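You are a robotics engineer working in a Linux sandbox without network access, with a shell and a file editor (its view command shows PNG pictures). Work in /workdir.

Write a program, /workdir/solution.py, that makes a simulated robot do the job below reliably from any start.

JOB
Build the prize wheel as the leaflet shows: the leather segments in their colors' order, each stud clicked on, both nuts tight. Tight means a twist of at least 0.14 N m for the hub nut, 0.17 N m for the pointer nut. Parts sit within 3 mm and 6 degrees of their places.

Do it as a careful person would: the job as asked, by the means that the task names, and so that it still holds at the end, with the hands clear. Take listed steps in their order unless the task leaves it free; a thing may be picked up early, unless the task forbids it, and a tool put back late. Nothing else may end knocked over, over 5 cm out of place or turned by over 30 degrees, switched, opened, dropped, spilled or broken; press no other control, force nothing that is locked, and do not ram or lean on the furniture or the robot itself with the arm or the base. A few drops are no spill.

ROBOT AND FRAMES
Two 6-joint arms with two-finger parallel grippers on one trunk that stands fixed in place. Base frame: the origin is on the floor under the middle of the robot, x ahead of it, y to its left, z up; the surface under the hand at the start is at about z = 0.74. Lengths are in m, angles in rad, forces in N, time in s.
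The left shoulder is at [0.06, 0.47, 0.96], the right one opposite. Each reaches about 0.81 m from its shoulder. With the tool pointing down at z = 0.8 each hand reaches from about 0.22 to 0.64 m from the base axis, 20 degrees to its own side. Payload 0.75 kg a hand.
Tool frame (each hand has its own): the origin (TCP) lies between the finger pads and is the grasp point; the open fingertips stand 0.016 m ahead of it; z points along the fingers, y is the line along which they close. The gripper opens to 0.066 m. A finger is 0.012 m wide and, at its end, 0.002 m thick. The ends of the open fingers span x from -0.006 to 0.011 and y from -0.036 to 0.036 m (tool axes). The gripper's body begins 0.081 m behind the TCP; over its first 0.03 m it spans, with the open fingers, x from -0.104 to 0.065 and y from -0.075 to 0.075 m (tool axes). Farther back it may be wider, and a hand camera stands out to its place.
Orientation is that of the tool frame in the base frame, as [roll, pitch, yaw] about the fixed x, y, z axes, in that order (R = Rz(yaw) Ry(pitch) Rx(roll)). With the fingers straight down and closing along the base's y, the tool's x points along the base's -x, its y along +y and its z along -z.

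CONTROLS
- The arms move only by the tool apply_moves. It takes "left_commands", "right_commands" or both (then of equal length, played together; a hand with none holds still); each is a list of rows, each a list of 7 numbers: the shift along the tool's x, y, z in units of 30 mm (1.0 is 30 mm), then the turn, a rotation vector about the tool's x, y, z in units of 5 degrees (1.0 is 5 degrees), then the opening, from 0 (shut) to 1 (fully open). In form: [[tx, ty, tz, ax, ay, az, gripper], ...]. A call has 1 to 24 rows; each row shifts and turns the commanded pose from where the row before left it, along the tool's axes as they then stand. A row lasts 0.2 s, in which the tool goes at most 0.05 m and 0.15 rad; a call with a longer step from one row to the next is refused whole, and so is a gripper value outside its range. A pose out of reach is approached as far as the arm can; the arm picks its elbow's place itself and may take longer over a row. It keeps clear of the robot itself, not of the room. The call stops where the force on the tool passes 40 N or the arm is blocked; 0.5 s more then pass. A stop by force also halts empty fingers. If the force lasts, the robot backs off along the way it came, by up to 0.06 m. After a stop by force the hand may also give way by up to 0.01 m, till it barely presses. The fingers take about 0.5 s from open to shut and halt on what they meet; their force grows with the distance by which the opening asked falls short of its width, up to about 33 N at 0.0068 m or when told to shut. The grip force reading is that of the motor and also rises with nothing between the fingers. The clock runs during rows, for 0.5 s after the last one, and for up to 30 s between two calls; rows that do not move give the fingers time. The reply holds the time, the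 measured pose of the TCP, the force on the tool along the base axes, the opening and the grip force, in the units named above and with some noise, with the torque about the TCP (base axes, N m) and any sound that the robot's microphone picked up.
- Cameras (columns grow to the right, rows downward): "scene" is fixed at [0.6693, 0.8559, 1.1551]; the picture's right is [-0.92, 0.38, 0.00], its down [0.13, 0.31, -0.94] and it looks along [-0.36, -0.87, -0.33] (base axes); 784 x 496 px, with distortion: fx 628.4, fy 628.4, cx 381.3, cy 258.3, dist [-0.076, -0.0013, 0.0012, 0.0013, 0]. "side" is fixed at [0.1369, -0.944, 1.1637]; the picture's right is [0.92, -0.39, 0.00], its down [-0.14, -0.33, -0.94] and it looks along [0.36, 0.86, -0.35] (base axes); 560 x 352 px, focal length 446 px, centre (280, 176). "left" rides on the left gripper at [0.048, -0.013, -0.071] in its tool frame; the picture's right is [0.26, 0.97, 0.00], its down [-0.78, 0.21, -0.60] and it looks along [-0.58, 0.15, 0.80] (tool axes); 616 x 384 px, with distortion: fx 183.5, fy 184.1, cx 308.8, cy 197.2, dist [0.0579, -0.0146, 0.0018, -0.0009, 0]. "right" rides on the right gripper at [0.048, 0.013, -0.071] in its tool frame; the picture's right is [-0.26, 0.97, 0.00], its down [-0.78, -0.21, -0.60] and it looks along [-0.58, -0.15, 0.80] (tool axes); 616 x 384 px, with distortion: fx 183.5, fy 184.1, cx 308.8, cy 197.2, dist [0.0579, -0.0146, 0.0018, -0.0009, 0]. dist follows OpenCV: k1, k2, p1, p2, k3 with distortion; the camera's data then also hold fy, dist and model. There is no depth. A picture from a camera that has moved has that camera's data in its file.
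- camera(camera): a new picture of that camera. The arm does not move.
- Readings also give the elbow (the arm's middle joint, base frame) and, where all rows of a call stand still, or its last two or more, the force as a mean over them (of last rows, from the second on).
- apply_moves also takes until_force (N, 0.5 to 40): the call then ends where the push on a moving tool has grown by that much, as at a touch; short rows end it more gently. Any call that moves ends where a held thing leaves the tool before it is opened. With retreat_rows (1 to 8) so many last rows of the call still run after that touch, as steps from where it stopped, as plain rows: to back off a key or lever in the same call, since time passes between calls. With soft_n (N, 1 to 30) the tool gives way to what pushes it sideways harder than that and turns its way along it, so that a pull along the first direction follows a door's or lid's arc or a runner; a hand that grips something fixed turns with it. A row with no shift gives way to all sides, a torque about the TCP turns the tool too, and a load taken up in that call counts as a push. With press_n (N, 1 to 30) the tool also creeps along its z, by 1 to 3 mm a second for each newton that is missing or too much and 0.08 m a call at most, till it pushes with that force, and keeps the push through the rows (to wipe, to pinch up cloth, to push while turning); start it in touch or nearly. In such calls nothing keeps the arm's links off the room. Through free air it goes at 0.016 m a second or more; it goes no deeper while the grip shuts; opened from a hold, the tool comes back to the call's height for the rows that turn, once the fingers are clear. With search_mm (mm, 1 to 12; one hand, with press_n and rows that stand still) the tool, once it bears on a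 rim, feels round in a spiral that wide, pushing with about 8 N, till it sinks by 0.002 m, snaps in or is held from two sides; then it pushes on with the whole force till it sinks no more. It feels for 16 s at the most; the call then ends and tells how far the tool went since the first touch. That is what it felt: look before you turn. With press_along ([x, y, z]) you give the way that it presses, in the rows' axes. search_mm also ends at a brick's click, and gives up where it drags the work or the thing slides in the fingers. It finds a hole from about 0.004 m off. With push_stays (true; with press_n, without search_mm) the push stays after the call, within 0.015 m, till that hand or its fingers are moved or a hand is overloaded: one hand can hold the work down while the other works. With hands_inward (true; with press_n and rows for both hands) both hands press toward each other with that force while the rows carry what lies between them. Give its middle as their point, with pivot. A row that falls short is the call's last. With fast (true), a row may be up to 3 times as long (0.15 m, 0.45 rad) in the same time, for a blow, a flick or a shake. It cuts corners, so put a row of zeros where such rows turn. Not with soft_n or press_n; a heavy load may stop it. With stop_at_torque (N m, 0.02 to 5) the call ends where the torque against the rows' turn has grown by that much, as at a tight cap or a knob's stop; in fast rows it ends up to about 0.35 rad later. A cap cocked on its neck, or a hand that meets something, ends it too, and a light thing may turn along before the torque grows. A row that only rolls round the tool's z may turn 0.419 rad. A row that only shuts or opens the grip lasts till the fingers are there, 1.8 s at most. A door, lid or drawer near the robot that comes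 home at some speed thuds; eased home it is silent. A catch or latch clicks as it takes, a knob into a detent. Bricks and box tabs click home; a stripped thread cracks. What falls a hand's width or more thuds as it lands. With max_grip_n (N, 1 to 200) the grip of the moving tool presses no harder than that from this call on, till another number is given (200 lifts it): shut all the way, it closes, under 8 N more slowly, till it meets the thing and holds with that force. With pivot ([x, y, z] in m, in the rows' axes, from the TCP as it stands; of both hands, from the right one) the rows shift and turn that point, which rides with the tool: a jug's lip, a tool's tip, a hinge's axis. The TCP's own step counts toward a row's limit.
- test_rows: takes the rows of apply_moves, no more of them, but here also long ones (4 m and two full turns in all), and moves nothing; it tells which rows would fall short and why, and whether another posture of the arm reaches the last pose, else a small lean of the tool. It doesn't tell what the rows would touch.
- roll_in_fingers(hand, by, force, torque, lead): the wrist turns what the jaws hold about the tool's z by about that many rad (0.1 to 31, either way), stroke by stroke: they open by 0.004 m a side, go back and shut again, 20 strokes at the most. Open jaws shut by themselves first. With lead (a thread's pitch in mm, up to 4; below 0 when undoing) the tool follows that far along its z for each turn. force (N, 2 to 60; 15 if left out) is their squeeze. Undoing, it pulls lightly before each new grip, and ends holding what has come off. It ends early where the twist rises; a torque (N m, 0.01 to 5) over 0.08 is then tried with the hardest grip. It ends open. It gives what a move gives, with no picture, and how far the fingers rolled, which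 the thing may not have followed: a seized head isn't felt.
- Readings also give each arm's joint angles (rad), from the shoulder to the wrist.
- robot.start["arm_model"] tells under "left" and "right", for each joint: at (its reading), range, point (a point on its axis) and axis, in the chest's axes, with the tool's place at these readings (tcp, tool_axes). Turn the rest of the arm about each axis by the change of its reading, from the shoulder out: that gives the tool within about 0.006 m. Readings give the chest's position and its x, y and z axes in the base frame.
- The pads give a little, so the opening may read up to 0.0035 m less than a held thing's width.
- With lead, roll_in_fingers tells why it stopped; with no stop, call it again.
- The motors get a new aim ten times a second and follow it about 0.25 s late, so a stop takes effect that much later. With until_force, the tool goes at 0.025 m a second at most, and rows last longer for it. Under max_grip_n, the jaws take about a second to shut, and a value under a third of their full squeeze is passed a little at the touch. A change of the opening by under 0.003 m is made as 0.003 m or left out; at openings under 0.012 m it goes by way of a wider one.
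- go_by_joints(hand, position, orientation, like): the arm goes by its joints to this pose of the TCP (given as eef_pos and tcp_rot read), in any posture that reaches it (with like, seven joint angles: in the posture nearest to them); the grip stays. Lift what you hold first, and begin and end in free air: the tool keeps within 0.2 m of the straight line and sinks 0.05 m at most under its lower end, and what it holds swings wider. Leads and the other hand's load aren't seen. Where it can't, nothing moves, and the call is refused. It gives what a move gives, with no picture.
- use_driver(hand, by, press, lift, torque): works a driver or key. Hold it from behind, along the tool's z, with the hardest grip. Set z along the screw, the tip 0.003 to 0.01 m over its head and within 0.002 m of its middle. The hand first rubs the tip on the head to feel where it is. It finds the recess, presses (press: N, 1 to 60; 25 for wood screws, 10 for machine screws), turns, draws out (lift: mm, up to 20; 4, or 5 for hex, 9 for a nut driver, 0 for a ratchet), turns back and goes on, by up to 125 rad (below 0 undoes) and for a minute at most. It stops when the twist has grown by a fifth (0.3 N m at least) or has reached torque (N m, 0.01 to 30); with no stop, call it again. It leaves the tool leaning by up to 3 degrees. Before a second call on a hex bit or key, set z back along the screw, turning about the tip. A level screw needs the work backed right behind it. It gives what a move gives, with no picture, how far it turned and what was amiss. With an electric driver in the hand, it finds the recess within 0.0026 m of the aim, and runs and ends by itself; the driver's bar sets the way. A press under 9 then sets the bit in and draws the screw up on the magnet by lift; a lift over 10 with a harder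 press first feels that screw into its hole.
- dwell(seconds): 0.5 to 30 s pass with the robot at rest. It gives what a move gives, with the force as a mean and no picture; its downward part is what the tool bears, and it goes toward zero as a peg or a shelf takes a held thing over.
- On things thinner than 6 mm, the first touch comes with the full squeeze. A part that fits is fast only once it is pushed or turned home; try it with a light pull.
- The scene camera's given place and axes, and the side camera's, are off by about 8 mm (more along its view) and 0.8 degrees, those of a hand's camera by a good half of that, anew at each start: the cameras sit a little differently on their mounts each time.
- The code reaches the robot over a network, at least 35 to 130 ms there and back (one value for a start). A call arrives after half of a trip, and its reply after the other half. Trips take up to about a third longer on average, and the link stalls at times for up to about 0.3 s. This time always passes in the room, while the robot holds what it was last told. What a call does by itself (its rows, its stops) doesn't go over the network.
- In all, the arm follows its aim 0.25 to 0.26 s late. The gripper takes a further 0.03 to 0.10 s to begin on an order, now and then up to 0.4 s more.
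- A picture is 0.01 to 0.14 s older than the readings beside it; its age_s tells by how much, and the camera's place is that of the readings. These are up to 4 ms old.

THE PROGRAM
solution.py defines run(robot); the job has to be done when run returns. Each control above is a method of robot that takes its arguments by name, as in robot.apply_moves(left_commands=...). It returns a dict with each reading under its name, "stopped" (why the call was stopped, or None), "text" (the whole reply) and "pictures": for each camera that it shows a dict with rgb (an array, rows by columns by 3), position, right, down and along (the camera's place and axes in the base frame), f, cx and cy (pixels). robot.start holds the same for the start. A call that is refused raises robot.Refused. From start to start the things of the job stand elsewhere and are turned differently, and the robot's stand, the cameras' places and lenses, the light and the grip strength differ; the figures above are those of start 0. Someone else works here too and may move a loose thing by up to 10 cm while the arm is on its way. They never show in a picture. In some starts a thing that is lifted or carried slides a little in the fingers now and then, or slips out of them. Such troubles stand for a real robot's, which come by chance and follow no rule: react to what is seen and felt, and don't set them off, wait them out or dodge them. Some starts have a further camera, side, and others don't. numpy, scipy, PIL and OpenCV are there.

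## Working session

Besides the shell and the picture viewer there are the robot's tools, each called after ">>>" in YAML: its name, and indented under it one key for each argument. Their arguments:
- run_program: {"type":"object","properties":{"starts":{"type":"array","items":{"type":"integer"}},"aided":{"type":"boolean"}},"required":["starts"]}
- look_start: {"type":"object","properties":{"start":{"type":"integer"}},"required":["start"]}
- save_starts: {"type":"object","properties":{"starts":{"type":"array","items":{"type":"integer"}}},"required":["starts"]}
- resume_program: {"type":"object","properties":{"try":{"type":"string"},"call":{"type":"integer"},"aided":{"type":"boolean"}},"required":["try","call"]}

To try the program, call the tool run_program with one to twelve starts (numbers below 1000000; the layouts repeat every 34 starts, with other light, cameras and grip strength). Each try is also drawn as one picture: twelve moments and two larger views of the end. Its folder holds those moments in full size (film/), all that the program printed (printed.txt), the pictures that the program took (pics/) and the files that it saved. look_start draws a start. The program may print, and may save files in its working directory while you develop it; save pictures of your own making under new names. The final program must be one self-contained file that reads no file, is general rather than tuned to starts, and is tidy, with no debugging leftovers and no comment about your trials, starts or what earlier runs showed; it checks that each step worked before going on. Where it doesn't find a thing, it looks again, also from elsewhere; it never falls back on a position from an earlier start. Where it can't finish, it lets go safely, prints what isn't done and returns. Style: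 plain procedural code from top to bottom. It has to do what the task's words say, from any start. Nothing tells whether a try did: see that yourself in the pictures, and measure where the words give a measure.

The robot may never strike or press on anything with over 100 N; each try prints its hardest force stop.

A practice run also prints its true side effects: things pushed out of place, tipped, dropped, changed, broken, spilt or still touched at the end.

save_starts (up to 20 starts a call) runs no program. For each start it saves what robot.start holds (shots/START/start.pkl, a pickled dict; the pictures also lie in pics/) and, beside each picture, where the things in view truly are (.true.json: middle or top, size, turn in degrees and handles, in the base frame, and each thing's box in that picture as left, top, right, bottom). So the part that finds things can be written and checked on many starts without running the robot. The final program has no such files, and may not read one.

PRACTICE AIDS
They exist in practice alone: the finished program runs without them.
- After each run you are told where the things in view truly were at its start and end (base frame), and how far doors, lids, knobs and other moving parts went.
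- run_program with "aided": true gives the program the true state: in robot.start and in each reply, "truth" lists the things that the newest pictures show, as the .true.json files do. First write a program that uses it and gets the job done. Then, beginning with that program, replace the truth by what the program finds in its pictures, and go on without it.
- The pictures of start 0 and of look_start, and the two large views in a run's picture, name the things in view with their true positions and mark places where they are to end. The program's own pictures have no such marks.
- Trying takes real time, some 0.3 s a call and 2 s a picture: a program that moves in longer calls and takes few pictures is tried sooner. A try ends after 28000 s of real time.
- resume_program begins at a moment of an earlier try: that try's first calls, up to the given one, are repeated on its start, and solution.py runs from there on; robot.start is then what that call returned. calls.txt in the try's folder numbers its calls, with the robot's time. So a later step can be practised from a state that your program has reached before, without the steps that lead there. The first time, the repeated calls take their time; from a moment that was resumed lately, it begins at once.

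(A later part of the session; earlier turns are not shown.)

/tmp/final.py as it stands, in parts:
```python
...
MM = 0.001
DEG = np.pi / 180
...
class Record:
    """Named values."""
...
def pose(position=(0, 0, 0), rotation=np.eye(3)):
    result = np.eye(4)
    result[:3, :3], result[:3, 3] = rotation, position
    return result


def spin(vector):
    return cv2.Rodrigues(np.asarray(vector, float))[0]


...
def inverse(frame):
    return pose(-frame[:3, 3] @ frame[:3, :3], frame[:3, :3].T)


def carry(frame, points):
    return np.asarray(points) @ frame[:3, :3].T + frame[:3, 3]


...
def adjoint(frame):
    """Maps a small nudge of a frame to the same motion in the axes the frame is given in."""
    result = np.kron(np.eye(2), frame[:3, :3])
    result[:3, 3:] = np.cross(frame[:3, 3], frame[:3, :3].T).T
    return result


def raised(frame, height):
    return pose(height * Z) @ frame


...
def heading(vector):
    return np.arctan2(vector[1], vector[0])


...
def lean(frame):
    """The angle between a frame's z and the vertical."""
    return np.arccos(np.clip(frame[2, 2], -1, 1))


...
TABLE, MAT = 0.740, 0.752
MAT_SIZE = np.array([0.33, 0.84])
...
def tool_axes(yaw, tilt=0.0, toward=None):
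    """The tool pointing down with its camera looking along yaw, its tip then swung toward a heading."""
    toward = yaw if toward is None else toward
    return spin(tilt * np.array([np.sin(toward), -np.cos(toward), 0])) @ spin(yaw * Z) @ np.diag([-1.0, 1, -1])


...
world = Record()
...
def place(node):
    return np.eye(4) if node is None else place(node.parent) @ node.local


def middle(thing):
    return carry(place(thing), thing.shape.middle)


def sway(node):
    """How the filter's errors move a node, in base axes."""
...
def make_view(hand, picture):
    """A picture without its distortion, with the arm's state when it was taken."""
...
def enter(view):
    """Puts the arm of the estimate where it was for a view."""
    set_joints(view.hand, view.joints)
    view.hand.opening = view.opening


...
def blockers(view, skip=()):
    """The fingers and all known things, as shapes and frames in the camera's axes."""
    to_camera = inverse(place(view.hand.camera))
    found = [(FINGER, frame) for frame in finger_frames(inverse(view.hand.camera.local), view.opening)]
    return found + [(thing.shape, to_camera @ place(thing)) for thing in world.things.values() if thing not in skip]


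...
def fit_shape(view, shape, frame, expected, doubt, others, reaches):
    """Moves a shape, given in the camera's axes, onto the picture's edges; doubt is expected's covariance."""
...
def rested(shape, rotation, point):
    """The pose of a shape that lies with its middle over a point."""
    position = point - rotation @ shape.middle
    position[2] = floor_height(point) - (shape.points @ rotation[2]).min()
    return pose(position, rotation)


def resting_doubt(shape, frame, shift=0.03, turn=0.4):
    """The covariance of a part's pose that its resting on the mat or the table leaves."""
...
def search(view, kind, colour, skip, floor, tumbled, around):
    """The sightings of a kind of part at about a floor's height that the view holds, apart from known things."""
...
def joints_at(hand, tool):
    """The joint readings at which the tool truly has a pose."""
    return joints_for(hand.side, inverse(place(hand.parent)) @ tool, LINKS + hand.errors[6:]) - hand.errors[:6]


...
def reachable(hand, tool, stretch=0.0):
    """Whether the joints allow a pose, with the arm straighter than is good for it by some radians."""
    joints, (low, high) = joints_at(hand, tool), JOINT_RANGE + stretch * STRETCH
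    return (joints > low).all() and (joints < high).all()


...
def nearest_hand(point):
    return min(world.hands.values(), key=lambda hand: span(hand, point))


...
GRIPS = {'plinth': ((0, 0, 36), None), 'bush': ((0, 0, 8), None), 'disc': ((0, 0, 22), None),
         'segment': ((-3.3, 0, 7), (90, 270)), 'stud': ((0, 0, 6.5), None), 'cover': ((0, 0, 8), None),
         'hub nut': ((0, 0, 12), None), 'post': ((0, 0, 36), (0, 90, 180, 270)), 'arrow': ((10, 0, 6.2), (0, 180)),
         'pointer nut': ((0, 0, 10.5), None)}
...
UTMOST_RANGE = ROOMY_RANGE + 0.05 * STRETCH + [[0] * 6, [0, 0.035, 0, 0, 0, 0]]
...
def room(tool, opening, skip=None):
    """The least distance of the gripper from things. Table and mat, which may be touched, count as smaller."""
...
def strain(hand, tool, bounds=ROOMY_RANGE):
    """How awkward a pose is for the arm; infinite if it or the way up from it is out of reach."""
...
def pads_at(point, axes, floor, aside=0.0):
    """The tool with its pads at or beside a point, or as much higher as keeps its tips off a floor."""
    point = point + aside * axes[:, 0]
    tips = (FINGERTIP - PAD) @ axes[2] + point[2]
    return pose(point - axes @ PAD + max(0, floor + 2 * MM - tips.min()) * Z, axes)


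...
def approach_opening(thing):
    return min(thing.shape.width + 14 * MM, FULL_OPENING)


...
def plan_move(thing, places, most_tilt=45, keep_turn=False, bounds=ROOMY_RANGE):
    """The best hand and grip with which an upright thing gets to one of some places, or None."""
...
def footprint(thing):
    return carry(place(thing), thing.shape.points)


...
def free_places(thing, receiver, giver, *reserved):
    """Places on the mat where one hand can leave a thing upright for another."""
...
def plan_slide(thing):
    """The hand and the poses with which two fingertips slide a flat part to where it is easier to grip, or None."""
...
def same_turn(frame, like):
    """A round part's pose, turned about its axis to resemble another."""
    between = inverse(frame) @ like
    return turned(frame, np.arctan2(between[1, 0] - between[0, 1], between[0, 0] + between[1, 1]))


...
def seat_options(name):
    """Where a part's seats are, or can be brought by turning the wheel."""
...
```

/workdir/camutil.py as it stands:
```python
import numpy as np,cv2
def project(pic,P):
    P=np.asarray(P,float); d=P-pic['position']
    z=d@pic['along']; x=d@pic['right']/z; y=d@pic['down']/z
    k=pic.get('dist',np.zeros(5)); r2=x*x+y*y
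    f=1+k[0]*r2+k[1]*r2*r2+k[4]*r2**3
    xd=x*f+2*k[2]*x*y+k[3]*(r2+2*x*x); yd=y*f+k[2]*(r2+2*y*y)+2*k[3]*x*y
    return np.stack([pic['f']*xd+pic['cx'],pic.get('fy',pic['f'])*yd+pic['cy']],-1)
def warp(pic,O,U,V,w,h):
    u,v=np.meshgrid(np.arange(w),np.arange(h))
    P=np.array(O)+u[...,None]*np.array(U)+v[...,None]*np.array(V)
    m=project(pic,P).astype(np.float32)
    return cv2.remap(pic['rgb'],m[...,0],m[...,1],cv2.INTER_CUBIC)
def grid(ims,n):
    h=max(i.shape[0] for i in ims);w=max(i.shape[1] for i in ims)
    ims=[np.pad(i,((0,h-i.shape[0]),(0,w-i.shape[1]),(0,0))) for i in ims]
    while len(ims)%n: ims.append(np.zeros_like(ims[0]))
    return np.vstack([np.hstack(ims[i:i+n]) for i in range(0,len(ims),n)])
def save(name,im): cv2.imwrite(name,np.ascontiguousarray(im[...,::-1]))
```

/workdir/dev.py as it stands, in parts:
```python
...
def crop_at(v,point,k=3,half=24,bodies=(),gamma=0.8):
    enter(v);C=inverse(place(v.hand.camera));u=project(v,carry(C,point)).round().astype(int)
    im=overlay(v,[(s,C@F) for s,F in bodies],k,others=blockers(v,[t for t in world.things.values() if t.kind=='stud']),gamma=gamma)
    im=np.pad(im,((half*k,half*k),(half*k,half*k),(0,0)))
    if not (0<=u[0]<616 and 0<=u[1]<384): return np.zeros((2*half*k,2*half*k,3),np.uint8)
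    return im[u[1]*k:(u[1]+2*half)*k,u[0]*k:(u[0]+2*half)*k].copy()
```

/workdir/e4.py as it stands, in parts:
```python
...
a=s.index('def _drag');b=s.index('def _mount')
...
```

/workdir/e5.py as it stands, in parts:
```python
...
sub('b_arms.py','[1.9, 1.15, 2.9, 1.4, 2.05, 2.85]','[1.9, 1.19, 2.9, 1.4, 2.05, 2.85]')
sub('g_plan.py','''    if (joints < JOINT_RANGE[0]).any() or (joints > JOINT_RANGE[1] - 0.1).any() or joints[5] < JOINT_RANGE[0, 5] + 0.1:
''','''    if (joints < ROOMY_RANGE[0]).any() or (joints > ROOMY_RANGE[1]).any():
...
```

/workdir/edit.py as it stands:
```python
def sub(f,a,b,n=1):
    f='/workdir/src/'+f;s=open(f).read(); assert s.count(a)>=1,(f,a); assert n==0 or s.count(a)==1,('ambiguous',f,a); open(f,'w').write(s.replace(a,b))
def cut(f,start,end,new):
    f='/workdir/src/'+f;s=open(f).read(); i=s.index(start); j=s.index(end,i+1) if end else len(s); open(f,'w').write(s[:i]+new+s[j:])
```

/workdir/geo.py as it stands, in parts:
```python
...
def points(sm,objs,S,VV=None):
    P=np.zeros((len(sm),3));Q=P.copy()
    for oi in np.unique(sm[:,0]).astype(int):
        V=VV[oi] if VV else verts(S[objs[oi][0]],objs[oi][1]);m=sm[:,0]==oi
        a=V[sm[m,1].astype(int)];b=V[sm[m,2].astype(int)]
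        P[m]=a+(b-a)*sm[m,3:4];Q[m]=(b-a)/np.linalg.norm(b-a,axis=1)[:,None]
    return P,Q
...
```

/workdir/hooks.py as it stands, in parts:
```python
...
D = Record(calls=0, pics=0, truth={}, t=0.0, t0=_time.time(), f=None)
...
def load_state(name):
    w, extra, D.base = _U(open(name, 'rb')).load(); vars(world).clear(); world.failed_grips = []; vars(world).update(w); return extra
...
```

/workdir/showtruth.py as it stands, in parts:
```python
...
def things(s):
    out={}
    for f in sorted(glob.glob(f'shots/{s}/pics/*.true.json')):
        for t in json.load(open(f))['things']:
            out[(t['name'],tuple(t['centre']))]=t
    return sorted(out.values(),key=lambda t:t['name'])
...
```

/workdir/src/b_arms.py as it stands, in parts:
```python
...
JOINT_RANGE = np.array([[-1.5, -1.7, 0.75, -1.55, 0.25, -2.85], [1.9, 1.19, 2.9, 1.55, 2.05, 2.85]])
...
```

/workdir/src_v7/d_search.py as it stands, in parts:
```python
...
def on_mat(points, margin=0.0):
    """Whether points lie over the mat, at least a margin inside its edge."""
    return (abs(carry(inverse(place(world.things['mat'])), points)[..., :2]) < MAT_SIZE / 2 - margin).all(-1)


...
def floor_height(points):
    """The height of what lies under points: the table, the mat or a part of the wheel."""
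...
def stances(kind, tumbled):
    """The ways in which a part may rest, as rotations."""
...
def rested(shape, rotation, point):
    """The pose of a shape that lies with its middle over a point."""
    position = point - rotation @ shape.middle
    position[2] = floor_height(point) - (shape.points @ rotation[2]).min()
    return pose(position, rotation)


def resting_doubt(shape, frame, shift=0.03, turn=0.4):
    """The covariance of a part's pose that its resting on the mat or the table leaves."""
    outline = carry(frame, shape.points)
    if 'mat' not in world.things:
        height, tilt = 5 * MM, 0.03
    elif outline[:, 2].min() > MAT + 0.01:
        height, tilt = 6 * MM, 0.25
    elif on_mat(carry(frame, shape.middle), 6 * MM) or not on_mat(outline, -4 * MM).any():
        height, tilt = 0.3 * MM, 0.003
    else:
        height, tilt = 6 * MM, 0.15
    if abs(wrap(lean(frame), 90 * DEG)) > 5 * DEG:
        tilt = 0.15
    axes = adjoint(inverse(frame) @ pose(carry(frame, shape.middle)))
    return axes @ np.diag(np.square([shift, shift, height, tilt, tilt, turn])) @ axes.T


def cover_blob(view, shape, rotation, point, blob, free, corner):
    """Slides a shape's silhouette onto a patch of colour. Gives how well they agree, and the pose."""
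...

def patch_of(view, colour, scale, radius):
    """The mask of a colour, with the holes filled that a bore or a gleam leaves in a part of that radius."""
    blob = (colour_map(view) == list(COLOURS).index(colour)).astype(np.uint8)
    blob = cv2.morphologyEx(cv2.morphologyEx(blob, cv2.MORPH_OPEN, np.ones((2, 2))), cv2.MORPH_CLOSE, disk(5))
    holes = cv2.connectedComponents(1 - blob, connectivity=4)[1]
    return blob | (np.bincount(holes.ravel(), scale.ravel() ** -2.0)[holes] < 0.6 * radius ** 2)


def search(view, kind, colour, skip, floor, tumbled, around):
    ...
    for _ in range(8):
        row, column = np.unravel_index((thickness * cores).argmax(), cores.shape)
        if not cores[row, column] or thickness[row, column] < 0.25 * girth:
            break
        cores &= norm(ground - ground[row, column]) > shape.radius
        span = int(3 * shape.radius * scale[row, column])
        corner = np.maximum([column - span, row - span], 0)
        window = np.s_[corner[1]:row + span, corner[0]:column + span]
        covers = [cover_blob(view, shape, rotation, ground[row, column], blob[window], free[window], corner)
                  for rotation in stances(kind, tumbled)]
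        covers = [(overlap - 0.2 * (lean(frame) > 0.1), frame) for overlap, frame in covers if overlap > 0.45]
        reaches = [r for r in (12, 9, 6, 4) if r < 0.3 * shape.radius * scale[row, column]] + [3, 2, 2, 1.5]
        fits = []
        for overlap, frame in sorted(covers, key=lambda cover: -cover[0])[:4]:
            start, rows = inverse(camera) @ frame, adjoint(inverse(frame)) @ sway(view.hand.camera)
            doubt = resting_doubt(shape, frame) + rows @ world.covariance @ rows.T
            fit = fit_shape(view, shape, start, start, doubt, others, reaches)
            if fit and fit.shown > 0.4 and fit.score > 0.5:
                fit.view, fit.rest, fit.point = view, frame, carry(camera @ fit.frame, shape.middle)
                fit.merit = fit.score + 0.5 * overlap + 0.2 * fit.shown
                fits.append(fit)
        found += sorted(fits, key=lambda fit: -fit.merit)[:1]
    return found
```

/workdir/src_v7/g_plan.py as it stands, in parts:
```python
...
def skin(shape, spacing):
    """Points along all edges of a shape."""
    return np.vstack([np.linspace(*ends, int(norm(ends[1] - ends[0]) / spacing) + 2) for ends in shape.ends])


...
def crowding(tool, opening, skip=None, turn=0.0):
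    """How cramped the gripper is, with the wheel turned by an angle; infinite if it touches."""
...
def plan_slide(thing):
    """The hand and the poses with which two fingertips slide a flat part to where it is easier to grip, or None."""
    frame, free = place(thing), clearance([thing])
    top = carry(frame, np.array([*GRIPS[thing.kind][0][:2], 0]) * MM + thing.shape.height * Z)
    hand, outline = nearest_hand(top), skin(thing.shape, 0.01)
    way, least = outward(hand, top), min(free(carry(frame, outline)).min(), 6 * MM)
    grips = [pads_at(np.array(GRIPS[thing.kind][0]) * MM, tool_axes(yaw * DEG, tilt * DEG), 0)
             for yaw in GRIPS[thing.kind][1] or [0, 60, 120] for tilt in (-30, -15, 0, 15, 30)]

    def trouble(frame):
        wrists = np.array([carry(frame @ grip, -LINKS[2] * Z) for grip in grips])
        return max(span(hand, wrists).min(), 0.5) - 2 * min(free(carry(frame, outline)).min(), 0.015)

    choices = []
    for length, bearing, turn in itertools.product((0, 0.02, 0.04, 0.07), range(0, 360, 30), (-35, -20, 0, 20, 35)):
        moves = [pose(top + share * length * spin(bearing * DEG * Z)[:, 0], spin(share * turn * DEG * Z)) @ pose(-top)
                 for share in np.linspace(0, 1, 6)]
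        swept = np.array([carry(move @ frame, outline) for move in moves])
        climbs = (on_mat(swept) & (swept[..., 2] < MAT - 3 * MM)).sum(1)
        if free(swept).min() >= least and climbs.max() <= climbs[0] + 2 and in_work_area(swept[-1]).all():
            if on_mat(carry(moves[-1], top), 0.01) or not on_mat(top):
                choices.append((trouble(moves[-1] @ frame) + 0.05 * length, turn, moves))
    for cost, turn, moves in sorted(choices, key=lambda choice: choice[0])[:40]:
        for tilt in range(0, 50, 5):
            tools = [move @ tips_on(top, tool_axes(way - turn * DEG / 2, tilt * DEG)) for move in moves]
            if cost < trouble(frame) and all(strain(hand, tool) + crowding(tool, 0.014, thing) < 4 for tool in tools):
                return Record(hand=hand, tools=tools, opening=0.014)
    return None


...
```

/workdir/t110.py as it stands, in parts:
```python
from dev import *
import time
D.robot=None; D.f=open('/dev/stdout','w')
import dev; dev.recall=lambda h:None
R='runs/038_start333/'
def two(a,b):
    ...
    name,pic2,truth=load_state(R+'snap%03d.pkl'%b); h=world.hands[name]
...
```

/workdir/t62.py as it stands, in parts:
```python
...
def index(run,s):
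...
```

```bash
cd /workdir; cp -r src src_v8; cat edit.py; grep -n "stances\|rested(" src/*.py; cat > e1.py <<'E'
from edit import *
sub('d_search.py','''    position = point - rotation @ shape.middle
    position[2] = floor_height(point) - (shape.points @ rotation[2]).min()
    return pose(position, rotation)
''','''    position, points = point - rotation @ shape.middle, shape.points @ rotation.T
    foot = points[points[:, 2] < points[:, 2].min() + 0.1 * MM].mean(0)
    position[2] = floor_height(position + foot) - foot[2]
    return pose(position, rotation)


def tipped(shape, frame):
    """The rotation of a part that hangs over the mat's edge, once it has tipped onto the table; else None."""
    mat, centre = place(world.things['mat']), carry(frame, shape.middle)
    offset = carry(inverse(mat), centre)[:2]
    side = (abs(offset) - MAT_SIZE / 2).argmax()
    way = np.sign(offset[side]) * mat[:3, side]
    beyond = (carry(frame, shape.points) - mat[:3, 3]) @ way - MAT_SIZE[side] / 2
    if on_mat(centre, 8 * MM) or beyond.min() > 0 or beyond.max() < 1.5 * (MAT - TABLE):
        return None
    return spin(np.arcsin((MAT - TABLE) / beyond.max()) * np.cross(Z, way)) @ frame[:3, :3]
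''')
sub('d_search.py','''        covers = [(overlap - 0.2 * (lean(frame) > 0.1), frame) for overlap, frame in covers if overlap > 0.45]
''','''        leaning = [tipped(shape, frame) for overlap, frame in covers if tumbled and overlap > 0.3]
        leaning = [cover_blob(view, shape, rotation, ground[row, column], blob[window], free[window], corner)
                   for rotation in leaning if rotation is not None]
        covers = [(overlap - 0.2 * (lean(frame) > 1), frame) for group in (covers, leaning)
                  for overlap, frame in sorted(group, key=lambda cover: 0.2 * (lean(cover[1]) > 1) - cover[0])[:4]
                  if overlap > 0.45]
''')
sub('d_search.py','''        for overlap, frame in sorted(covers, key=lambda cover: -cover[0])[:4]:
''','''        for overlap, frame in covers:
''')
E
python3 e1.py; cat >> t110.py <<'E'
thing=th
for h in world.hands.values(): h.opening=0.066
t=time.time()
print('seat', plan_move(thing, seat_options('arrow'),45))
p=plan_slide(thing); print('slide',p and (p.hand.name,p.tools[0][:3,3],p.tools[-1][:3,3]))
hand = nearest_hand(middle(thing))
p = plan_move(thing, free_places(thing, hand, hand, footprint(thing)), 50, bounds=UTMOST_RANGE)
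print('utmost',p and (p.hand.name,p.tilt,p.cost)); print(time.time()-t)
for hand in world.hands.values():
  for yaw in (0,180):
    for tilt in range(-60,61,10):
        g=place(thing)@pads_at(np.array(GRIPS['arrow'][0])*MM,tool_axes(yaw*DEG,tilt*DEG),0)
        s=strain(hand,g,UTMOST_RANGE)
        if s<np.inf: print(hand.name,yaw,tilt,'%.2f'%s,'%.2f'%strain(hand,g),'room %.1f'%(room(g,approach_opening(thing))*1e3))
E
python3 t110.py
```

```text
291 True [0.648 0.11  0.756] lean 17 yaw 176 T:[ -0. -10.   0.] y-95 t19 z[0.74, 0.772] 0.8s
295 True [0.649 0.11  0.755] lean 13 yaw -177 T:[-4. -9.  2.] y-97 t20 z[0.74, 0.774] 0.8s
298 True [0.649 0.111 0.756] lean 12 yaw -177 T:[ -4. -10.   1.] y-97 t20 z[0.74, 0.774] 0.8s
301 True [0.648 0.111 0.755] lean 12 yaw -177 T:[ -3. -10.   2.] y-97 t20 z[0.74, 0.774] 0.8s
[{'name': 'pointer arrow', 'centre': [0.645, 0.101, 0.757], 'size': [0.024, 0.07, 0.01], 'yaw': -97.0, 'tilt': 20, 'foot_top_z': [0.74, 0.774]}]
[[ 1.    -0.01  -0.     0.48 ]
 [ 0.01   1.     0.    -0.051]
 [ 0.    -0.     1.     0.74 ]
 [ 0.     0.     0.     1.   ]] [[ 1.    -0.008 -0.     0.692]
 [ 0.008  1.     0.    -0.02 ]
 [ 0.    -0.     1.     0.74 ]
 [ 0.     0.     0.     1.   ]]
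seat None
slide ('left', array([0.656, 0.113, 0.775]), array([0.638, 0.152, 0.775]))
utmost None
0.1138150691986084
```

```bash
cd /workdir; sed -i "s#D.f=open('/dev/stdout','w')#D.f=sys.stdout#" t110.py; cat >> t110.py <<'E'
print(JOINT_RANGE,UTMOST_RANGE)
hand=world.hands['left']
for yaw in (0,180):
    for tilt in range(-60,61,10):
        g=place(thing)@pads_at(np.array(GRIPS['arrow'][0])*MM,tool_axes(yaw*DEG,tilt*DEG),0)
        print(yaw,tilt,g[:3,2],joints_at(hand,g),reachable(hand, raised(g, 0.03), 0.1),'room %.1f'%(room(g,approach_opening(thing))*1e3))
for v in views:
    enter(v)
    for f in search(v,'arrow','orange',[thing],MAT,True,middle(thing)):
        F=place(v.hand.camera)@f.frame
        print('fit %.2f %.2f'%(f.score,f.merit),f.point,F[:3,2],'yaw %.0f'%(heading(F[:3,0])/DEG),'rest',f.rest[:3,2],'%.0f'%(heading(f.rest[:3,0])/DEG))
ims=[]
for v in views:
    enter(v); ims.append(crop_at(v,middle(thing),6,45,[(thing.shape,place(thing))]))
from PIL import Image
Image.fromarray(np.hstack(ims)).save('/tmp/a.png')
E
python3 t110.py | tail -36; sed -n 1,75p src/b_arms.py
```

```text
 [ 0.     0.     0.     1.   ]]
seat None
slide ('left', array([0.656, 0.113, 0.775]), array([0.638, 0.152, 0.775]))
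utmost None
0.2346806526184082
[[-1.5  -1.7   0.75 -1.55  0.25 -2.85]
 [ 1.9   1.19  2.9   1.55  2.05  2.85]] [[-1.5   -1.7    0.7   -1.3    0.215 -2.75 ]
 [ 1.8    1.185  2.8    1.3    1.95   2.75 ]]
0 -60 [ 0.746  0.05  -0.664] [ 0.695  1.215  0.755 -0.874  0.697 -1.789] True room -0.4
0 -50 [ 0.62   0.045 -0.783] [ 0.666  1.303  0.481 -0.523  0.89  -2.143] False room 7.1
0 -40 [ 0.474  0.038 -0.879] [ 0.634  1.407  0.198 -0.308  1.152 -2.346] False room 7.1
0 -30 [ 0.315  0.031 -0.949] [ 0.601  1.382  0.198 -0.173  1.298 -2.426] False room 7.0
0 -20 [ 0.145  0.022 -0.989] [ 0.569  1.369  0.198 -0.059  1.445 -2.48 ] False room 7.0
0 -10 [-0.028  0.012 -1.   ] [ 0.538  1.366  0.198  0.043  1.589 -2.514] False room 7.0
0 0 [-0.201  0.003 -0.98 ] [ 0.511  1.372  0.198  0.137  1.73  -2.532] False room -4.8
0 10 [-0.368 -0.007 -0.93 ] [ 0.485  1.383  0.198  0.229  1.868 -2.536] False room -22.6
0 20 [-0.524 -0.017 -0.852] [ 0.463  1.402  0.198  0.321  2.001 -2.525] False room -40.6
0 30 [-0.663 -0.026 -0.748] [ 0.445  1.427  0.198  0.419  2.128 -2.499] False room -59.5
0 40 [-0.783 -0.034 -0.621] [ 0.43   1.456  0.198  0.527  2.249 -2.455] False room -55.7
0 50 [-0.879 -0.042 -0.476] [ 0.418  1.489  0.198  0.652  2.361 -2.388] False room -56.7
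0 60 [-0.948 -0.048 -0.316] [ 0.41   1.525  0.198  0.804  2.464 -2.291] False room -57.9
180 -60 [-0.948 -0.048 -0.316] [0.408 1.533 0.198 0.795 2.46  0.84 ] False room -57.7
180 -50 [-0.879 -0.042 -0.476] [0.416 1.496 0.198 0.646 2.357 0.746] False room -57.2
180 -40 [-0.783 -0.034 -0.621] [0.427 1.462 0.198 0.522 2.244 0.68 ] False room -56.4
180 -30 [-0.663 -0.026 -0.748] [0.442 1.432 0.198 0.415 2.124 0.637] False room -53.5
180 -20 [-0.524 -0.017 -0.852] [0.46  1.407 0.198 0.319 1.998 0.611] False room -51.4
180 -10 [-0.368 -0.007 -0.93 ] [0.481 1.387 0.198 0.227 1.866 0.601] False room -59.4
180 0 [-0.201  0.003 -0.98 ] [0.506 1.374 0.198 0.136 1.728 0.604] False room -48.5
180 10 [-0.028  0.012 -1.   ] [0.533 1.366 0.198 0.043 1.589 0.622] False room -26.2
180 20 [ 0.145  0.022 -0.989] [ 0.563  1.367  0.198 -0.058  1.446  0.655] False room -2.3
180 30 [ 0.315  0.031 -0.949] [ 0.595  1.378  0.198 -0.172  1.3    0.708] False room 7.0
180 40 [ 0.474  0.038 -0.879] [ 0.627  1.4    0.198 -0.305  1.156  0.787] False room 7.1
180 50 [ 0.62   0.045 -0.783] [ 0.659  1.351  0.367 -0.494  0.944  0.95 ] False room 7.1
180 60 [ 0.746  0.05  -0.664] [ 0.69   1.222  0.719 -0.847  0.711  1.314] True room 7.1
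fit 0.76 1.42 [0.648 0.111 0.755] [ 0.201 -0.002  0.98 ] yaw -177 rest [0.258 0.003 0.966] 180
fit 0.74 1.39 [0.65  0.111 0.753] [0.235 0.    0.972] yaw 169 rest [0. 0. 1.] 165


# ---------------------------------------------------------------- the arms' kinematics

SIDES = {'left': -1, 'right': 1}
LINKS = np.array([np.hypot(0.0595, 0.3), 0.3, 0.1997])
KINK = np.arctan2(0.0595, 0.3)
JOINT_RANGE = np.array([[-1.5, -1.7, 0.75, -1.55, 0.25, -2.85], [1.9, 1.19, 2.9, 1.55, 2.05, 2.85]])


def chain(side, joints, links=LINKS):
    """The tool's pose from the shoulder, and the motions that its joints and link lengths cause."""
    frame, motions, stretches = np.eye(4), [], []
    for axis, angle, link in ((side * Z, joints[0], None), (Y, joints[1] + KINK, 0), (Y, joints[2] - KINK, 1),
                              (side * Z, joints[3], None), (Y, joints[4], None), (side * Z, joints[5], 2)):
        motions.append(adjoint(frame)[:, 3:] @ axis)
        frame = frame @ pose(rotation=spin(axis * angle))
        if link is not None:
            stretches.append(np.r_[frame[:3, 2], 0, 0, 0])
            frame = frame @ pose(links[link] * Z)
    return frame, np.array(motions + stretches).T


def joints_for(side, tool, links=LINKS):
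    """The joint angles that put the tool at a pose from the shoulder, with the elbow up."""
    wrist = tool[:3, 3] - links[2] * tool[:3, 2]
    bend = np.arccos(np.clip((wrist @ wrist - links[:2] @ links[:2]) / (2 * links[0] * links[1]), -1, 1))
    upper = np.arctan2(norm(wrist[:2]), wrist[2]) - heading(links[:2] @ [[1, 0], [np.cos(bend), np.sin(bend)]])
    rest = (spin(heading(wrist) * Z) @ spin((upper + bend) * Y)).T @ tool[:3, :3]
    return np.array([side * heading(wrist), upper - KINK, bend + KINK, side * heading(rest[:2, 2]),
                     np.arccos(np.clip(rest[2, 2], -1, 1)), side * np.arctan2(rest[2, 1], -rest[2, 0])])


def tool_axes(yaw, tilt=0.0, toward=None):
    """The tool pointing down with its camera looking along yaw, its tip then swung toward a heading."""
    toward = yaw if toward is None else toward
    return spin(tilt * np.array([np.sin(toward), -np.cos(toward), 0])) @ spin(yaw * Z) @ np.diag([-1.0, 1, -1])


# ---------------------------------------------------------------- the estimate of arms and things

WOBBLE = np.r_[[0.4 * MM] * 3, [0.0025] * 3]
world = Record()


def tool_reading(reply, name):
    return pose(reply[name + '_eef_pos'], Rotation.from_euler('xyz', reply[name + '_tcp_rot']).as_matrix())


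def camera_reading(picture):
    axes = Rotation.from_matrix(np.c_[picture['right'], picture['down'], picture['along']])
    return pose(picture['position'], axes.as_matrix())


def begin_estimate(start):
    world.nodes, world.things, world.hands = [], {}, {}
    world.covariance = np.zeros((0, 0))
    for name, side in SIDES.items():
        shoulder = pose([0.06, -0.47 * side, 0.96])
        base = add_node(None, shoulder, np.r_[4 * MM, 3 * MM, 3 * MM, 0.005, 0.005, 0.003])
        hand = add_node(base, np.eye(4), np.r_[[0.012] * 3, [0.04] * 3, [3 * MM] * 3])
        hand.name, hand.side, hand.shoulder, hand.errors, hand.held = name, side, shoulder, np.zeros(9), None
        hand.wobble = add_node(hand, np.eye(4), WOBBLE)
        hand.mount = inverse(tool_reading(start, name)) @ camera_reading(start['pictures'][name])
        hand.camera = add_node(hand.wobble, hand.mount, np.r_[4 * MM, 4 * MM, 8 * MM, [0.008] * 3])
        hand.opening = start[name + '_grip_width']
        set_joints(hand, joints_for(side, inverse(shoulder) @ tool_reading(start, name)))
        world.hands[name] = hand


def add_node(parent, local, doubt):
    """A frame that rides on its parent, with its own errors in the filter."""
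    size = len(world.covariance)
    node = Record(parent=parent, local=local, slot=slice(size, size + len(doubt)), errors=None)
    world.covariance = np.pad(world.covariance, (0, len(doubt)))
```

View /tmp/a.png

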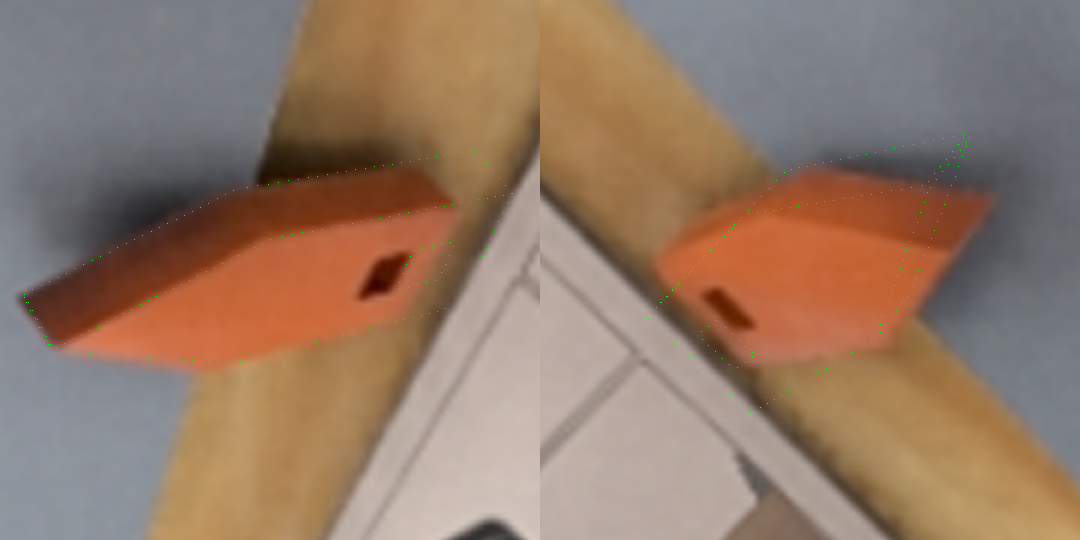

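```bash
cd /workdir; cat > t111.py <<'E'
from dev import *
import time,dev
dev.recall=lambda h:None
D.robot=None; D.f=sys.stdout
R='runs/038_start333/'
def two(a,b):
    name,pic,truth=load_state(R+'snap%03d.pkl'%a)
    name,pic2,truth=load_state(R+'snap%03d.pkl'%b); h=world.hands[name]
    v0=make_view(h,pic); v1=make_view(h,pic2); D.truth=truth
    return [v0,v1]
def show(tag,v,f):
    F=place(v.hand.camera)@f.frame
    print(tag,'%.2f'%f.score,carry(F,thing.shape.middle),F[:3,2],'yaw %.0f'%(heading(F[:3,0])/DEG))
for a in (291,295,298,301):
    views=two(a,a+1); thing=world.things['arrow']; print(a)
    fits=[]
    for v in views:
        enter(v)
        for f in search(v,'arrow','orange',[thing],MAT,True,middle(thing)):
            show(' first',v,f); f.F=place(v.hand.camera)@f.frame; fits.append(f)
    for v in views:
        enter(v); C=inverse(place(v.hand.camera))
        for f in fits:
            rows=adjoint(inverse(f.F))@sway(v.hand.camera)
            doubt=resting_doubt(thing.shape,f.F)+rows@world.covariance@rows.T
            g=fit_shape(v,thing.shape,C@f.F,C@f.F,doubt,blockers(v,[thing,world.things['mat']]),[6,4,3,2,2,1.5])
            show('  own' if f.view is v else '  cross',v,g)
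E
python3 t111.py
```

```text
291
 first 0.76 [0.65  0.109 0.754] [ 0.216 -0.04   0.976] yaw 173
 first 0.84 [0.649 0.108 0.753] [0.251 0.012 0.968] yaw -179
  own 0.77 [0.649 0.109 0.756] [ 0.224 -0.051  0.973] yaw 173
  cross 0.76 [0.65  0.109 0.755] [ 0.223 -0.047  0.974] yaw 173
  cross 0.85 [0.649 0.108 0.753] [0.251 0.012 0.968] yaw -179
  own 0.84 [0.649 0.108 0.753] [0.251 0.012 0.968] yaw -179
295
 first 0.81 [0.649 0.11  0.755] [0.22  0.008 0.975] yaw -177
 first 0.79 [0.65  0.111 0.753] [0.243 0.007 0.97 ] yaw 171
  own 0.81 [0.648 0.11  0.755] [0.222 0.008 0.975] yaw -177
  cross 0.81 [0.649 0.11  0.755] [0.221 0.008 0.975] yaw -177
  cross 0.58 [0.647 0.11  0.752] [ 0.146 -0.023  0.989] yaw 174
  own 0.77 [0.65  0.11  0.753] [0.243 0.01  0.97 ] yaw 171
298
 first 0.80 [0.648 0.111 0.756] [0.202 0.008 0.979] yaw -177
 first 0.75 [0.65  0.111 0.754] [0.232 0.003 0.973] yaw 169
  own 0.80 [0.648 0.112 0.756] [0.201 0.005 0.979] yaw -177
  cross 0.80 [0.648 0.111 0.756] [0.203 0.009 0.979] yaw -178
  cross 0.58 [0.644 0.112 0.755] [ 0.133 -0.012  0.991] yaw 175
  own 0.75 [0.65  0.111 0.754] [0.233 0.003 0.973] yaw 169
301
 first 0.76 [0.648 0.111 0.755] [ 0.201 -0.003  0.98 ] yaw -177
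 first 0.74 [0.65  0.111 0.753] [0.235 0.    0.972] yaw 169
  own 0.76 [0.648 0.111 0.755] [ 0.201 -0.003  0.98 ] yaw -177
  cross 0.64 [0.651 0.109 0.753] [0.229 0.016 0.973] yaw 179
  cross 0.56 [0.647 0.112 0.752] [ 0.116 -0.03   0.993] yaw 174
  own 0.76 [0.649 0.111 0.754] [ 0.245 -0.002  0.969] yaw 169
```

```bash
cd /workdir; cat > t112.py <<'E'
exec(open('t111.py').read().split('for a in')[0])
for a in (291,295,298):
    views=two(a,a+1); thing=world.things['arrow']; print(a)
    for v in views:
        enter(v); C=inverse(place(v.hand.camera)); res=[]
        for tilt,yaw,x in itertools.product((15,20,25),(170,175,180),(0.643,0.647,0.651)):
            F=rested(thing.shape,spin(tilt*DEG*Y)@spin(yaw*DEG*Z),np.array([x,0.109,0.75]))
            rows=adjoint(inverse(F))@sway(v.hand.camera)
            doubt=resting_doubt(thing.shape,F)+rows@world.covariance@rows.T
            g=fit_shape(v,thing.shape,C@F,C@F,doubt,blockers(v,[thing,world.things['mat']]),[6,4,3,2,2,1.5])
            res.append((g.score,tilt,yaw,x,g))
        for r in sorted(res,key=lambda r:-r[0])[:3]: show('  %s'%(r[1:4],),v,r[4])
        v.best=max(res,key=lambda r:r[0])[4]
ims=[]
for v in views:
    enter(v); ims.append(crop_at(v,middle(thing),6,45,[(thing.shape,place(v.hand.camera)@v.best.frame)]))
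from PIL import Image
Image.fromarray(np.hstack(ims)).save('/tmp/a.png')
E
python3 t112.py
```

```text
291
  (20, 170, 0.643) 0.91 [0.648 0.109 0.754] [ 0.313 -0.042  0.949] yaw 175
  (20, 175, 0.643) 0.91 [0.648 0.109 0.755] [ 0.316 -0.044  0.948] yaw 175
  (25, 175, 0.643) 0.91 [0.647 0.109 0.756] [ 0.324 -0.045  0.945] yaw 175
  (15, 180, 0.643) 0.94 [0.648 0.106 0.753] [0.311 0.02  0.95 ] yaw 176
  (20, 170, 0.647) 0.94 [0.648 0.106 0.753] [0.314 0.02  0.949] yaw 175
  (15, 175, 0.643) 0.94 [0.648 0.106 0.753] [0.312 0.021 0.95 ] yaw 176
295
  (25, 175, 0.643) 0.96 [0.646 0.109 0.755] [0.342 0.024 0.939] yaw 173
  (15, 175, 0.643) 0.96 [0.646 0.108 0.754] [0.336 0.027 0.941] yaw 174
  (20, 170, 0.647) 0.96 [0.646 0.108 0.754] [0.34  0.025 0.94 ] yaw 173
  (20, 175, 0.647) 0.92 [0.646 0.111 0.755] [ 0.335 -0.037  0.941] yaw 172
  (20, 175, 0.643) 0.91 [0.646 0.111 0.755] [ 0.336 -0.036  0.941] yaw 172
  (25, 170, 0.647) 0.91 [0.645 0.111 0.756] [ 0.339 -0.036  0.94 ] yaw 172
298
  (20, 175, 0.643) 0.94 [0.646 0.109 0.754] [0.335 0.03  0.942] yaw 174
  (15, 180, 0.647) 0.94 [0.646 0.109 0.754] [0.332 0.03  0.943] yaw 174
  (20, 170, 0.647) 0.94 [0.646 0.109 0.754] [0.335 0.03  0.942] yaw 174
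  (25, 175, 0.643) 0.93 [0.646 0.111 0.756] [ 0.335 -0.021  0.942] yaw 172
  (20, 180, 0.647) 0.93 [0.646 0.111 0.755] [ 0.332 -0.023  0.943] yaw 172
  (25, 180, 0.643) 0.93 [0.646 0.111 0.756] [ 0.335 -0.023  0.942] yaw 172
```

View /tmp/a.png

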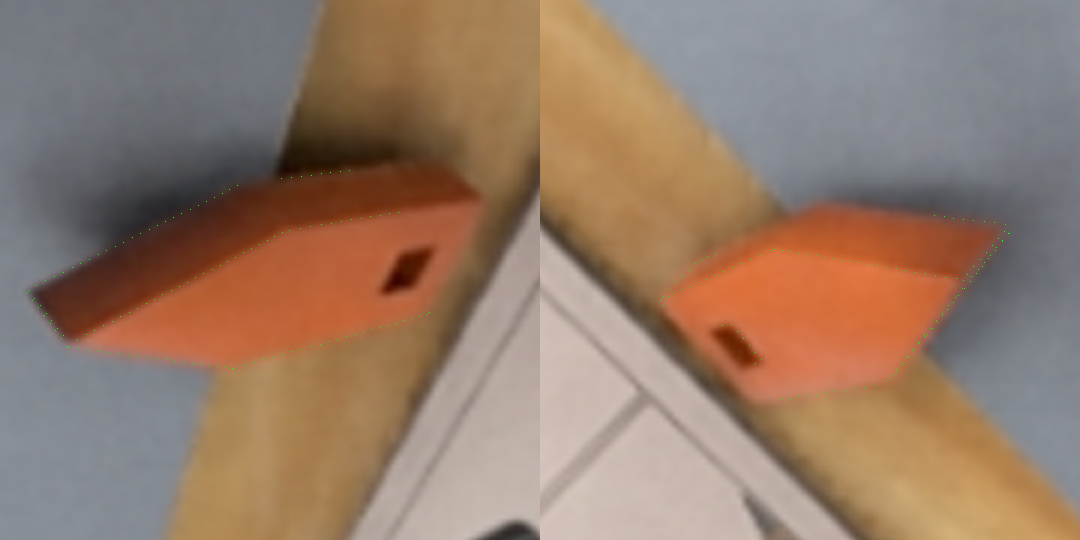

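```bash
cd /workdir; cat > e2.py <<'E'
from edit import *
s=open('src/d_search.py').read()
a=s.index('def tipped('); b=s.index('def resting_doubt(')
s=s[:a]+'''def tipped(shape, frame):
    """The rotations of a part that hangs over the mat's edge and has tipped onto the table, if it lies there."""
    mat, centre = place(world.things['mat']), carry(frame, shape.middle)
    if on_mat(centre, 8 * MM) or not on_mat(carry(frame, shape.points)).any():
        return []
    offset = carry(inverse(mat), centre)[:2]
    side = (abs(offset) - MAT_SIZE / 2).argmax()
    return [spin(angle * DEG * np.sign(offset[side]) * np.cross(Z, mat[:3, side])) @ frame[:3, :3]
            for angle in (13, 20, 27)]


'''+s[b:]
a=s.index("        covers = [cover_blob(view, shape, rotation, ground[row, column]"); b=s.index("        reaches = [r for r in (12, 9, 6, 4)")
s=s[:a]+'''        patch = ground[row, column], blob[window], free[window], corner
        covers = best_covers(view, shape, stances(kind, tumbled), patch)
        if tumbled:
            covers += best_covers(view, shape, [tip for _, frame in covers for tip in tipped(shape, frame)], patch) 
'''.replace('patch) \n','patch)\n')+s[b:]
s=s.replace('''        for overlap, frame in covers:
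''','''        for overlap, frame in (cover for cover in covers if cover[0] > 0.45 - 0.2 * (lean(cover[1]) > 1)):
''') if False else s
a=s.index('def patch_of(')
s=s[:a]+'''def best_covers(view, shape, rotations, patch):
    """The few poses in which a shape covers a patch best, with their merits. Upright ones are preferred."""
    covers = [cover_blob(view, shape, rotation, *patch) for rotation in rotations]
    covers = [(overlap - 0.2 * (lean(frame) > 1), frame) for overlap, frame in covers if overlap > 0.45]
    return sorted(covers, key=lambda cover: -cover[0])[:4]


'''+s[a:]
open('src/d_search.py','w').write(s)
sub('g_plan.py','''    hand, outline = nearest_hand(top), skin(thing.shape, 0.01)
''','''    hand, outline, opening = nearest_hand(top), skin(thing.shape, 0.01), 0.014
    inner = carry(frame, outline[on_mat(carry(frame, outline), 2 * MM)])
    if lean(frame) > 8 * DEG and 5 < len(inner) < len(outline):
        # A part that has tipped off the mat comes level again when its inner end is pressed.
        frame = pose([*frame[:2, 3], MAT], same_turn(np.eye(4), frame)[:3, :3])
        top, opening = np.r_[inner.mean(0)[:2], MAT + thing.shape.height], 8 * MM
''')
sub('g_plan.py','''            if cost < trouble(frame) and all(strain(hand, tool) + crowding(tool, 0.014, thing) < 4 for tool in tools):
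                return Record(hand=hand, tools=tools, opening=0.014)''','''            if cost < trouble(frame) and all(strain(hand, tool) + crowding(tool, opening, thing) < 4 for tool in tools):
                return Record(hand=hand, tools=tools, opening=opening)''')
E
python3 e2.py; diff src_v8/d_search.py src/d_search.py; python3 t110.py | head -22
```

```text
153,154c153,155
<     position = point - rotation @ shape.middle
<     position[2] = floor_height(point) - (shape.points @ rotation[2]).min()
---
>     position, points = point - rotation @ shape.middle, shape.points @ rotation.T
>     foot = points[points[:, 2] < points[:, 2].min() + 0.1 * MM].mean(0)
>     position[2] = floor_height(position + foot) - foot[2]
157a159,169
> def tipped(shape, frame):
>     """The rotations of a part that hangs over the mat's edge and has tipped onto the table, if it lies there."""
>     mat, centre = place(world.things['mat']), carry(frame, shape.middle)
>     if on_mat(centre, 8 * MM) or not on_mat(carry(frame, shape.points)).any():
>         return []
>     offset = carry(inverse(mat), centre)[:2]
>     side = (abs(offset) - MAT_SIZE / 2).argmax()
>     return [spin(angle * DEG * np.sign(offset[side]) * np.cross(Z, mat[:3, side])) @ frame[:3, :3]
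>             for angle in (13, 20, 27)]
> 
> 
191a204,210
> def best_covers(view, shape, rotations, patch):
>     """The few poses in which a shape covers a patch best, with their merits. Upright ones are preferred."""
>     covers = [cover_blob(view, shape, rotation, *patch) for rotation in rotations]
>     covers = [(overlap - 0.2 * (lean(frame) > 1), frame) for overlap, frame in covers if overlap > 0.45]
>     return sorted(covers, key=lambda cover: -cover[0])[:4]
> 
> 
222,224c241,244
<         covers = [cover_blob(view, shape, rotation, ground[row, column], blob[window], free[window], corner)
<                   for rotation in stances(kind, tumbled)]
<         covers = [(overlap - 0.2 * (lean(frame) > 0.1), frame) for overlap, frame in covers if overlap > 0.45]
---
>         patch = ground[row, column], blob[window], free[window], corner
>         covers = best_covers(view, shape, stances(kind, tumbled), patch)
>         if tumbled:
>             covers += best_covers(view, shape, [tip for _, frame in covers for tip in tipped(shape, frame)], patch)
227c247
<         for overlap, frame in sorted(covers, key=lambda cover: -cover[0])[:4]:
---
>         for overlap, frame in covers:
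291 True [0.648 0.11  0.755] lean 18 yaw 176 T:[  0. -10.   1.] y-95 t19 z[0.74, 0.772] 1.2s
295 True [0.645 0.112 0.755] lean 20 yaw 172 T:[ -0. -11.   2.] y-97 t20 z[0.74, 0.774] 1.3s
298 True [0.646 0.111 0.755] lean 19 yaw 172 T:[ -1. -10.   2.] y-97 t20 z[0.74, 0.774] 0.8s
301 True [0.648 0.111 0.755] lean 12 yaw -177 T:[ -3. -10.   2.] y-97 t20 z[0.74, 0.774] 0.8s
[{'name': 'pointer arrow', 'centre': [0.645, 0.101, 0.757], 'size': [0.024, 0.07, 0.01], 'yaw': -97.0, 'tilt': 20, 'foot_top_z': [0.74, 0.774]}]
[[ 1.    -0.01  -0.     0.48 ]
 [ 0.01   1.     0.    -0.051]
 [ 0.    -0.     1.     0.74 ]
 [ 0.     0.     0.     1.   ]] [[ 1.    -0.008 -0.     0.692]
 [ 0.008  1.     0.    -0.02 ]
 [ 0.    -0.     1.     0.74 ]
 [ 0.     0.     0.     1.   ]]
seat None
slide ('left', array([0.618, 0.112, 0.78 ]), array([0.559, 0.149, 0.78 ]))
utmost None
0.12341618537902832
[[-1.5  -1.7   0.75 -1.55  0.25 -2.85]
 [ 1.9   1.19  2.9   1.55  2.05  2.85]] [[-1.5   -1.7    0.7   -1.3    0.215 -2.75 ]
 [ 1.8    1.185  2.8    1.3    1.95   2.75 ]]
0 -60 [ 0.748  0.052 -0.662] [ 0.696  1.216  0.752 -0.877  0.699 -1.785] True room -0.9
0 -50 [ 0.621  0.047 -0.782] [ 0.666  1.304  0.479 -0.526  0.891 -2.139] False room 7.1
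0 -40 [ 0.476  0.04  -0.879] [ 0.634  1.407  0.198 -0.311  1.152 -2.342] False room 7.1
```

```bash
cd /workdir; cat > e3.py <<'E'
from edit import *
sub('d_search.py','''        if tumbled:
            covers += best_covers(view, shape, [tip for _, frame in covers for tip in tipped(shape, frame)], patch)
''','''        for _, frame in covers[:3] if tumbled else ():
            covers += best_covers(view, shape, tipped(shape, frame), patch)
''')
E
python3 e3.py; python3 t110.py | head -4;  python3 t110.py | grep -E "^slide"; cat t11.py | head -30; ./build.sh full.py && python3 lint.py; cat final.py
```

```text
291 True [0.647 0.109 0.755] lean 19 yaw 175 T:[ 1. -9.  1.] y-95 t19 z[0.74, 0.772] 1.1s
295 True [0.646 0.111 0.755] lean 20 yaw 172 T:[ -1. -10.   2.] y-97 t20 z[0.74, 0.774] 1.0s
298 True [0.646 0.111 0.755] lean 19 yaw 172 T:[ -1. -10.   2.] y-97 t20 z[0.74, 0.774] 1.1s
301 True [0.647 0.111 0.755] lean 20 yaw 172 T:[ -2. -10.   2.] y-97 t20 z[0.74, 0.774] 1.0s
slide ('left', array([0.621, 0.114, 0.78 ]), array([0.562, 0.15 , 0.78 ]))
from dev import *
import dev, time
from showtruth import things
G=vars(dev)
def synth(s):
    begin_estimate(START0); begin_motion(Record(start=START0))
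    put_thing('mat','mat',pose([0.477,-0.06,TABLE]),np.eye(6)*1e-8); n=0
    for t in things(s):
        w=t['name'].split();name=w[0] if 'segment' in w else w[-1]
        if name=='stud': n+=1;name='stud %d'%n
        if name not in PARTS: continue
        kind=PARTS[name][0];R=spin((t['yaw']+(90 if name=='plinth' else -90 if name=='arrow' else 0))*DEG*Z)
        if t['tilt']>30: R=R@spin(min(t['tilt'],180)*DEG*Y)
        F=rested(SHAPES[kind],R,np.array(t['centre']))
        if 3<t['tilt']<=30: F[2,3]=MAT
        put_thing(name,kind,F,np.eye(6)*1e-8)
    world.things['mat'].local[:2,3]=world.things['plinth'].local[:2,3]+[0.029,0]
    for th in world.things.values():
        if th.kind!='mat': th.local=rested(th.shape,th.local[:3,:3],middle(th))
def real(path): 
    D.robot=None; load_state(path)
OUT=[]
def _log(*a):
    if a[0]=='PLAN':
        OUT.append('%s:%s'%(a[1][:3]+a[1][-1:]*(a[1][-1].isdigit()),'-' if not a[2] else '%s%d%s/%.1f'%(a[2][0][0],a[2][1],'@%d'%a[2][2] if a[2][2] else '',a[2][3])))
    elif a[0] in('RELAY','RIGHT','TROUBLE','DRAG','ASIDE','UTMOST'): OUT.append(' '.join(str(np.round(x,2)) if not isinstance(x,(str,Exception)) else str(x) for x in a))
def _take(thing,plan): plan.hand.held=thing
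def _put(hand,target):
    t=hand.held;hand.held=None;l=lean(target)
    t.local=rested(t.shape,same_turn(np.eye(4),target)[:3,:3] if l<45*DEG else spin(90*DEG*Y),carry(target,t.shape.middle))
unused local __init__ in Record
unused local centre in rounded
unused local to_camera in blockers
unused local moves in track
unused local side in tipped
unused local floors in match_stance
unused local total in match_stance
unused local root in find_camera_mount
unused local hand in study
unused local run_up in poise
unused local point in plan_move
unused local aside in plan_move
unused local yaws in free_places
unused local flattest in plan_righting
unused local disc in plan_dial
unused local way in plan_dial
unused local way in plan_slide
unused local bearing in plan_slide
unused local tilt in plan_slide
unused local swept in plan_drag
unused local margins in plan_drag
unused local before in stroke
unused local turn in seat_options
unused local start in wind
unused local persistent_id in _P
unused local persistent_load in _U
unused local __init__ in Proxy
unused local __getattr__ in Proxy
unused ['CUBE', 'load_state', 'os', 'run']
"""Writes the final program: the sources without their logging lines."""
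import glob,re,ast,sys
text=''.join(open(f).read() for f in sorted(glob.glob('/workdir/src/*.py')))
lines=[l for l in text.split('\n') if not re.match(r'\s*(log\(|mark\(|off = lambda|D\.)',l)]
out='\n'.join(lines);ast.parse(out)
assert not re.search(r'(?<![\w.])(log|mark|mmdeg|truth_\w+|off)\(|\bD\.',out)
open(sys.argv[1] if sys.argv[1:] else '/workdir/solution.py','w').write(out)
for i,l in enumerate(lines):
    if len(l)>120: print(i+1,len(l),l)
print(len(lines),'lines')
```

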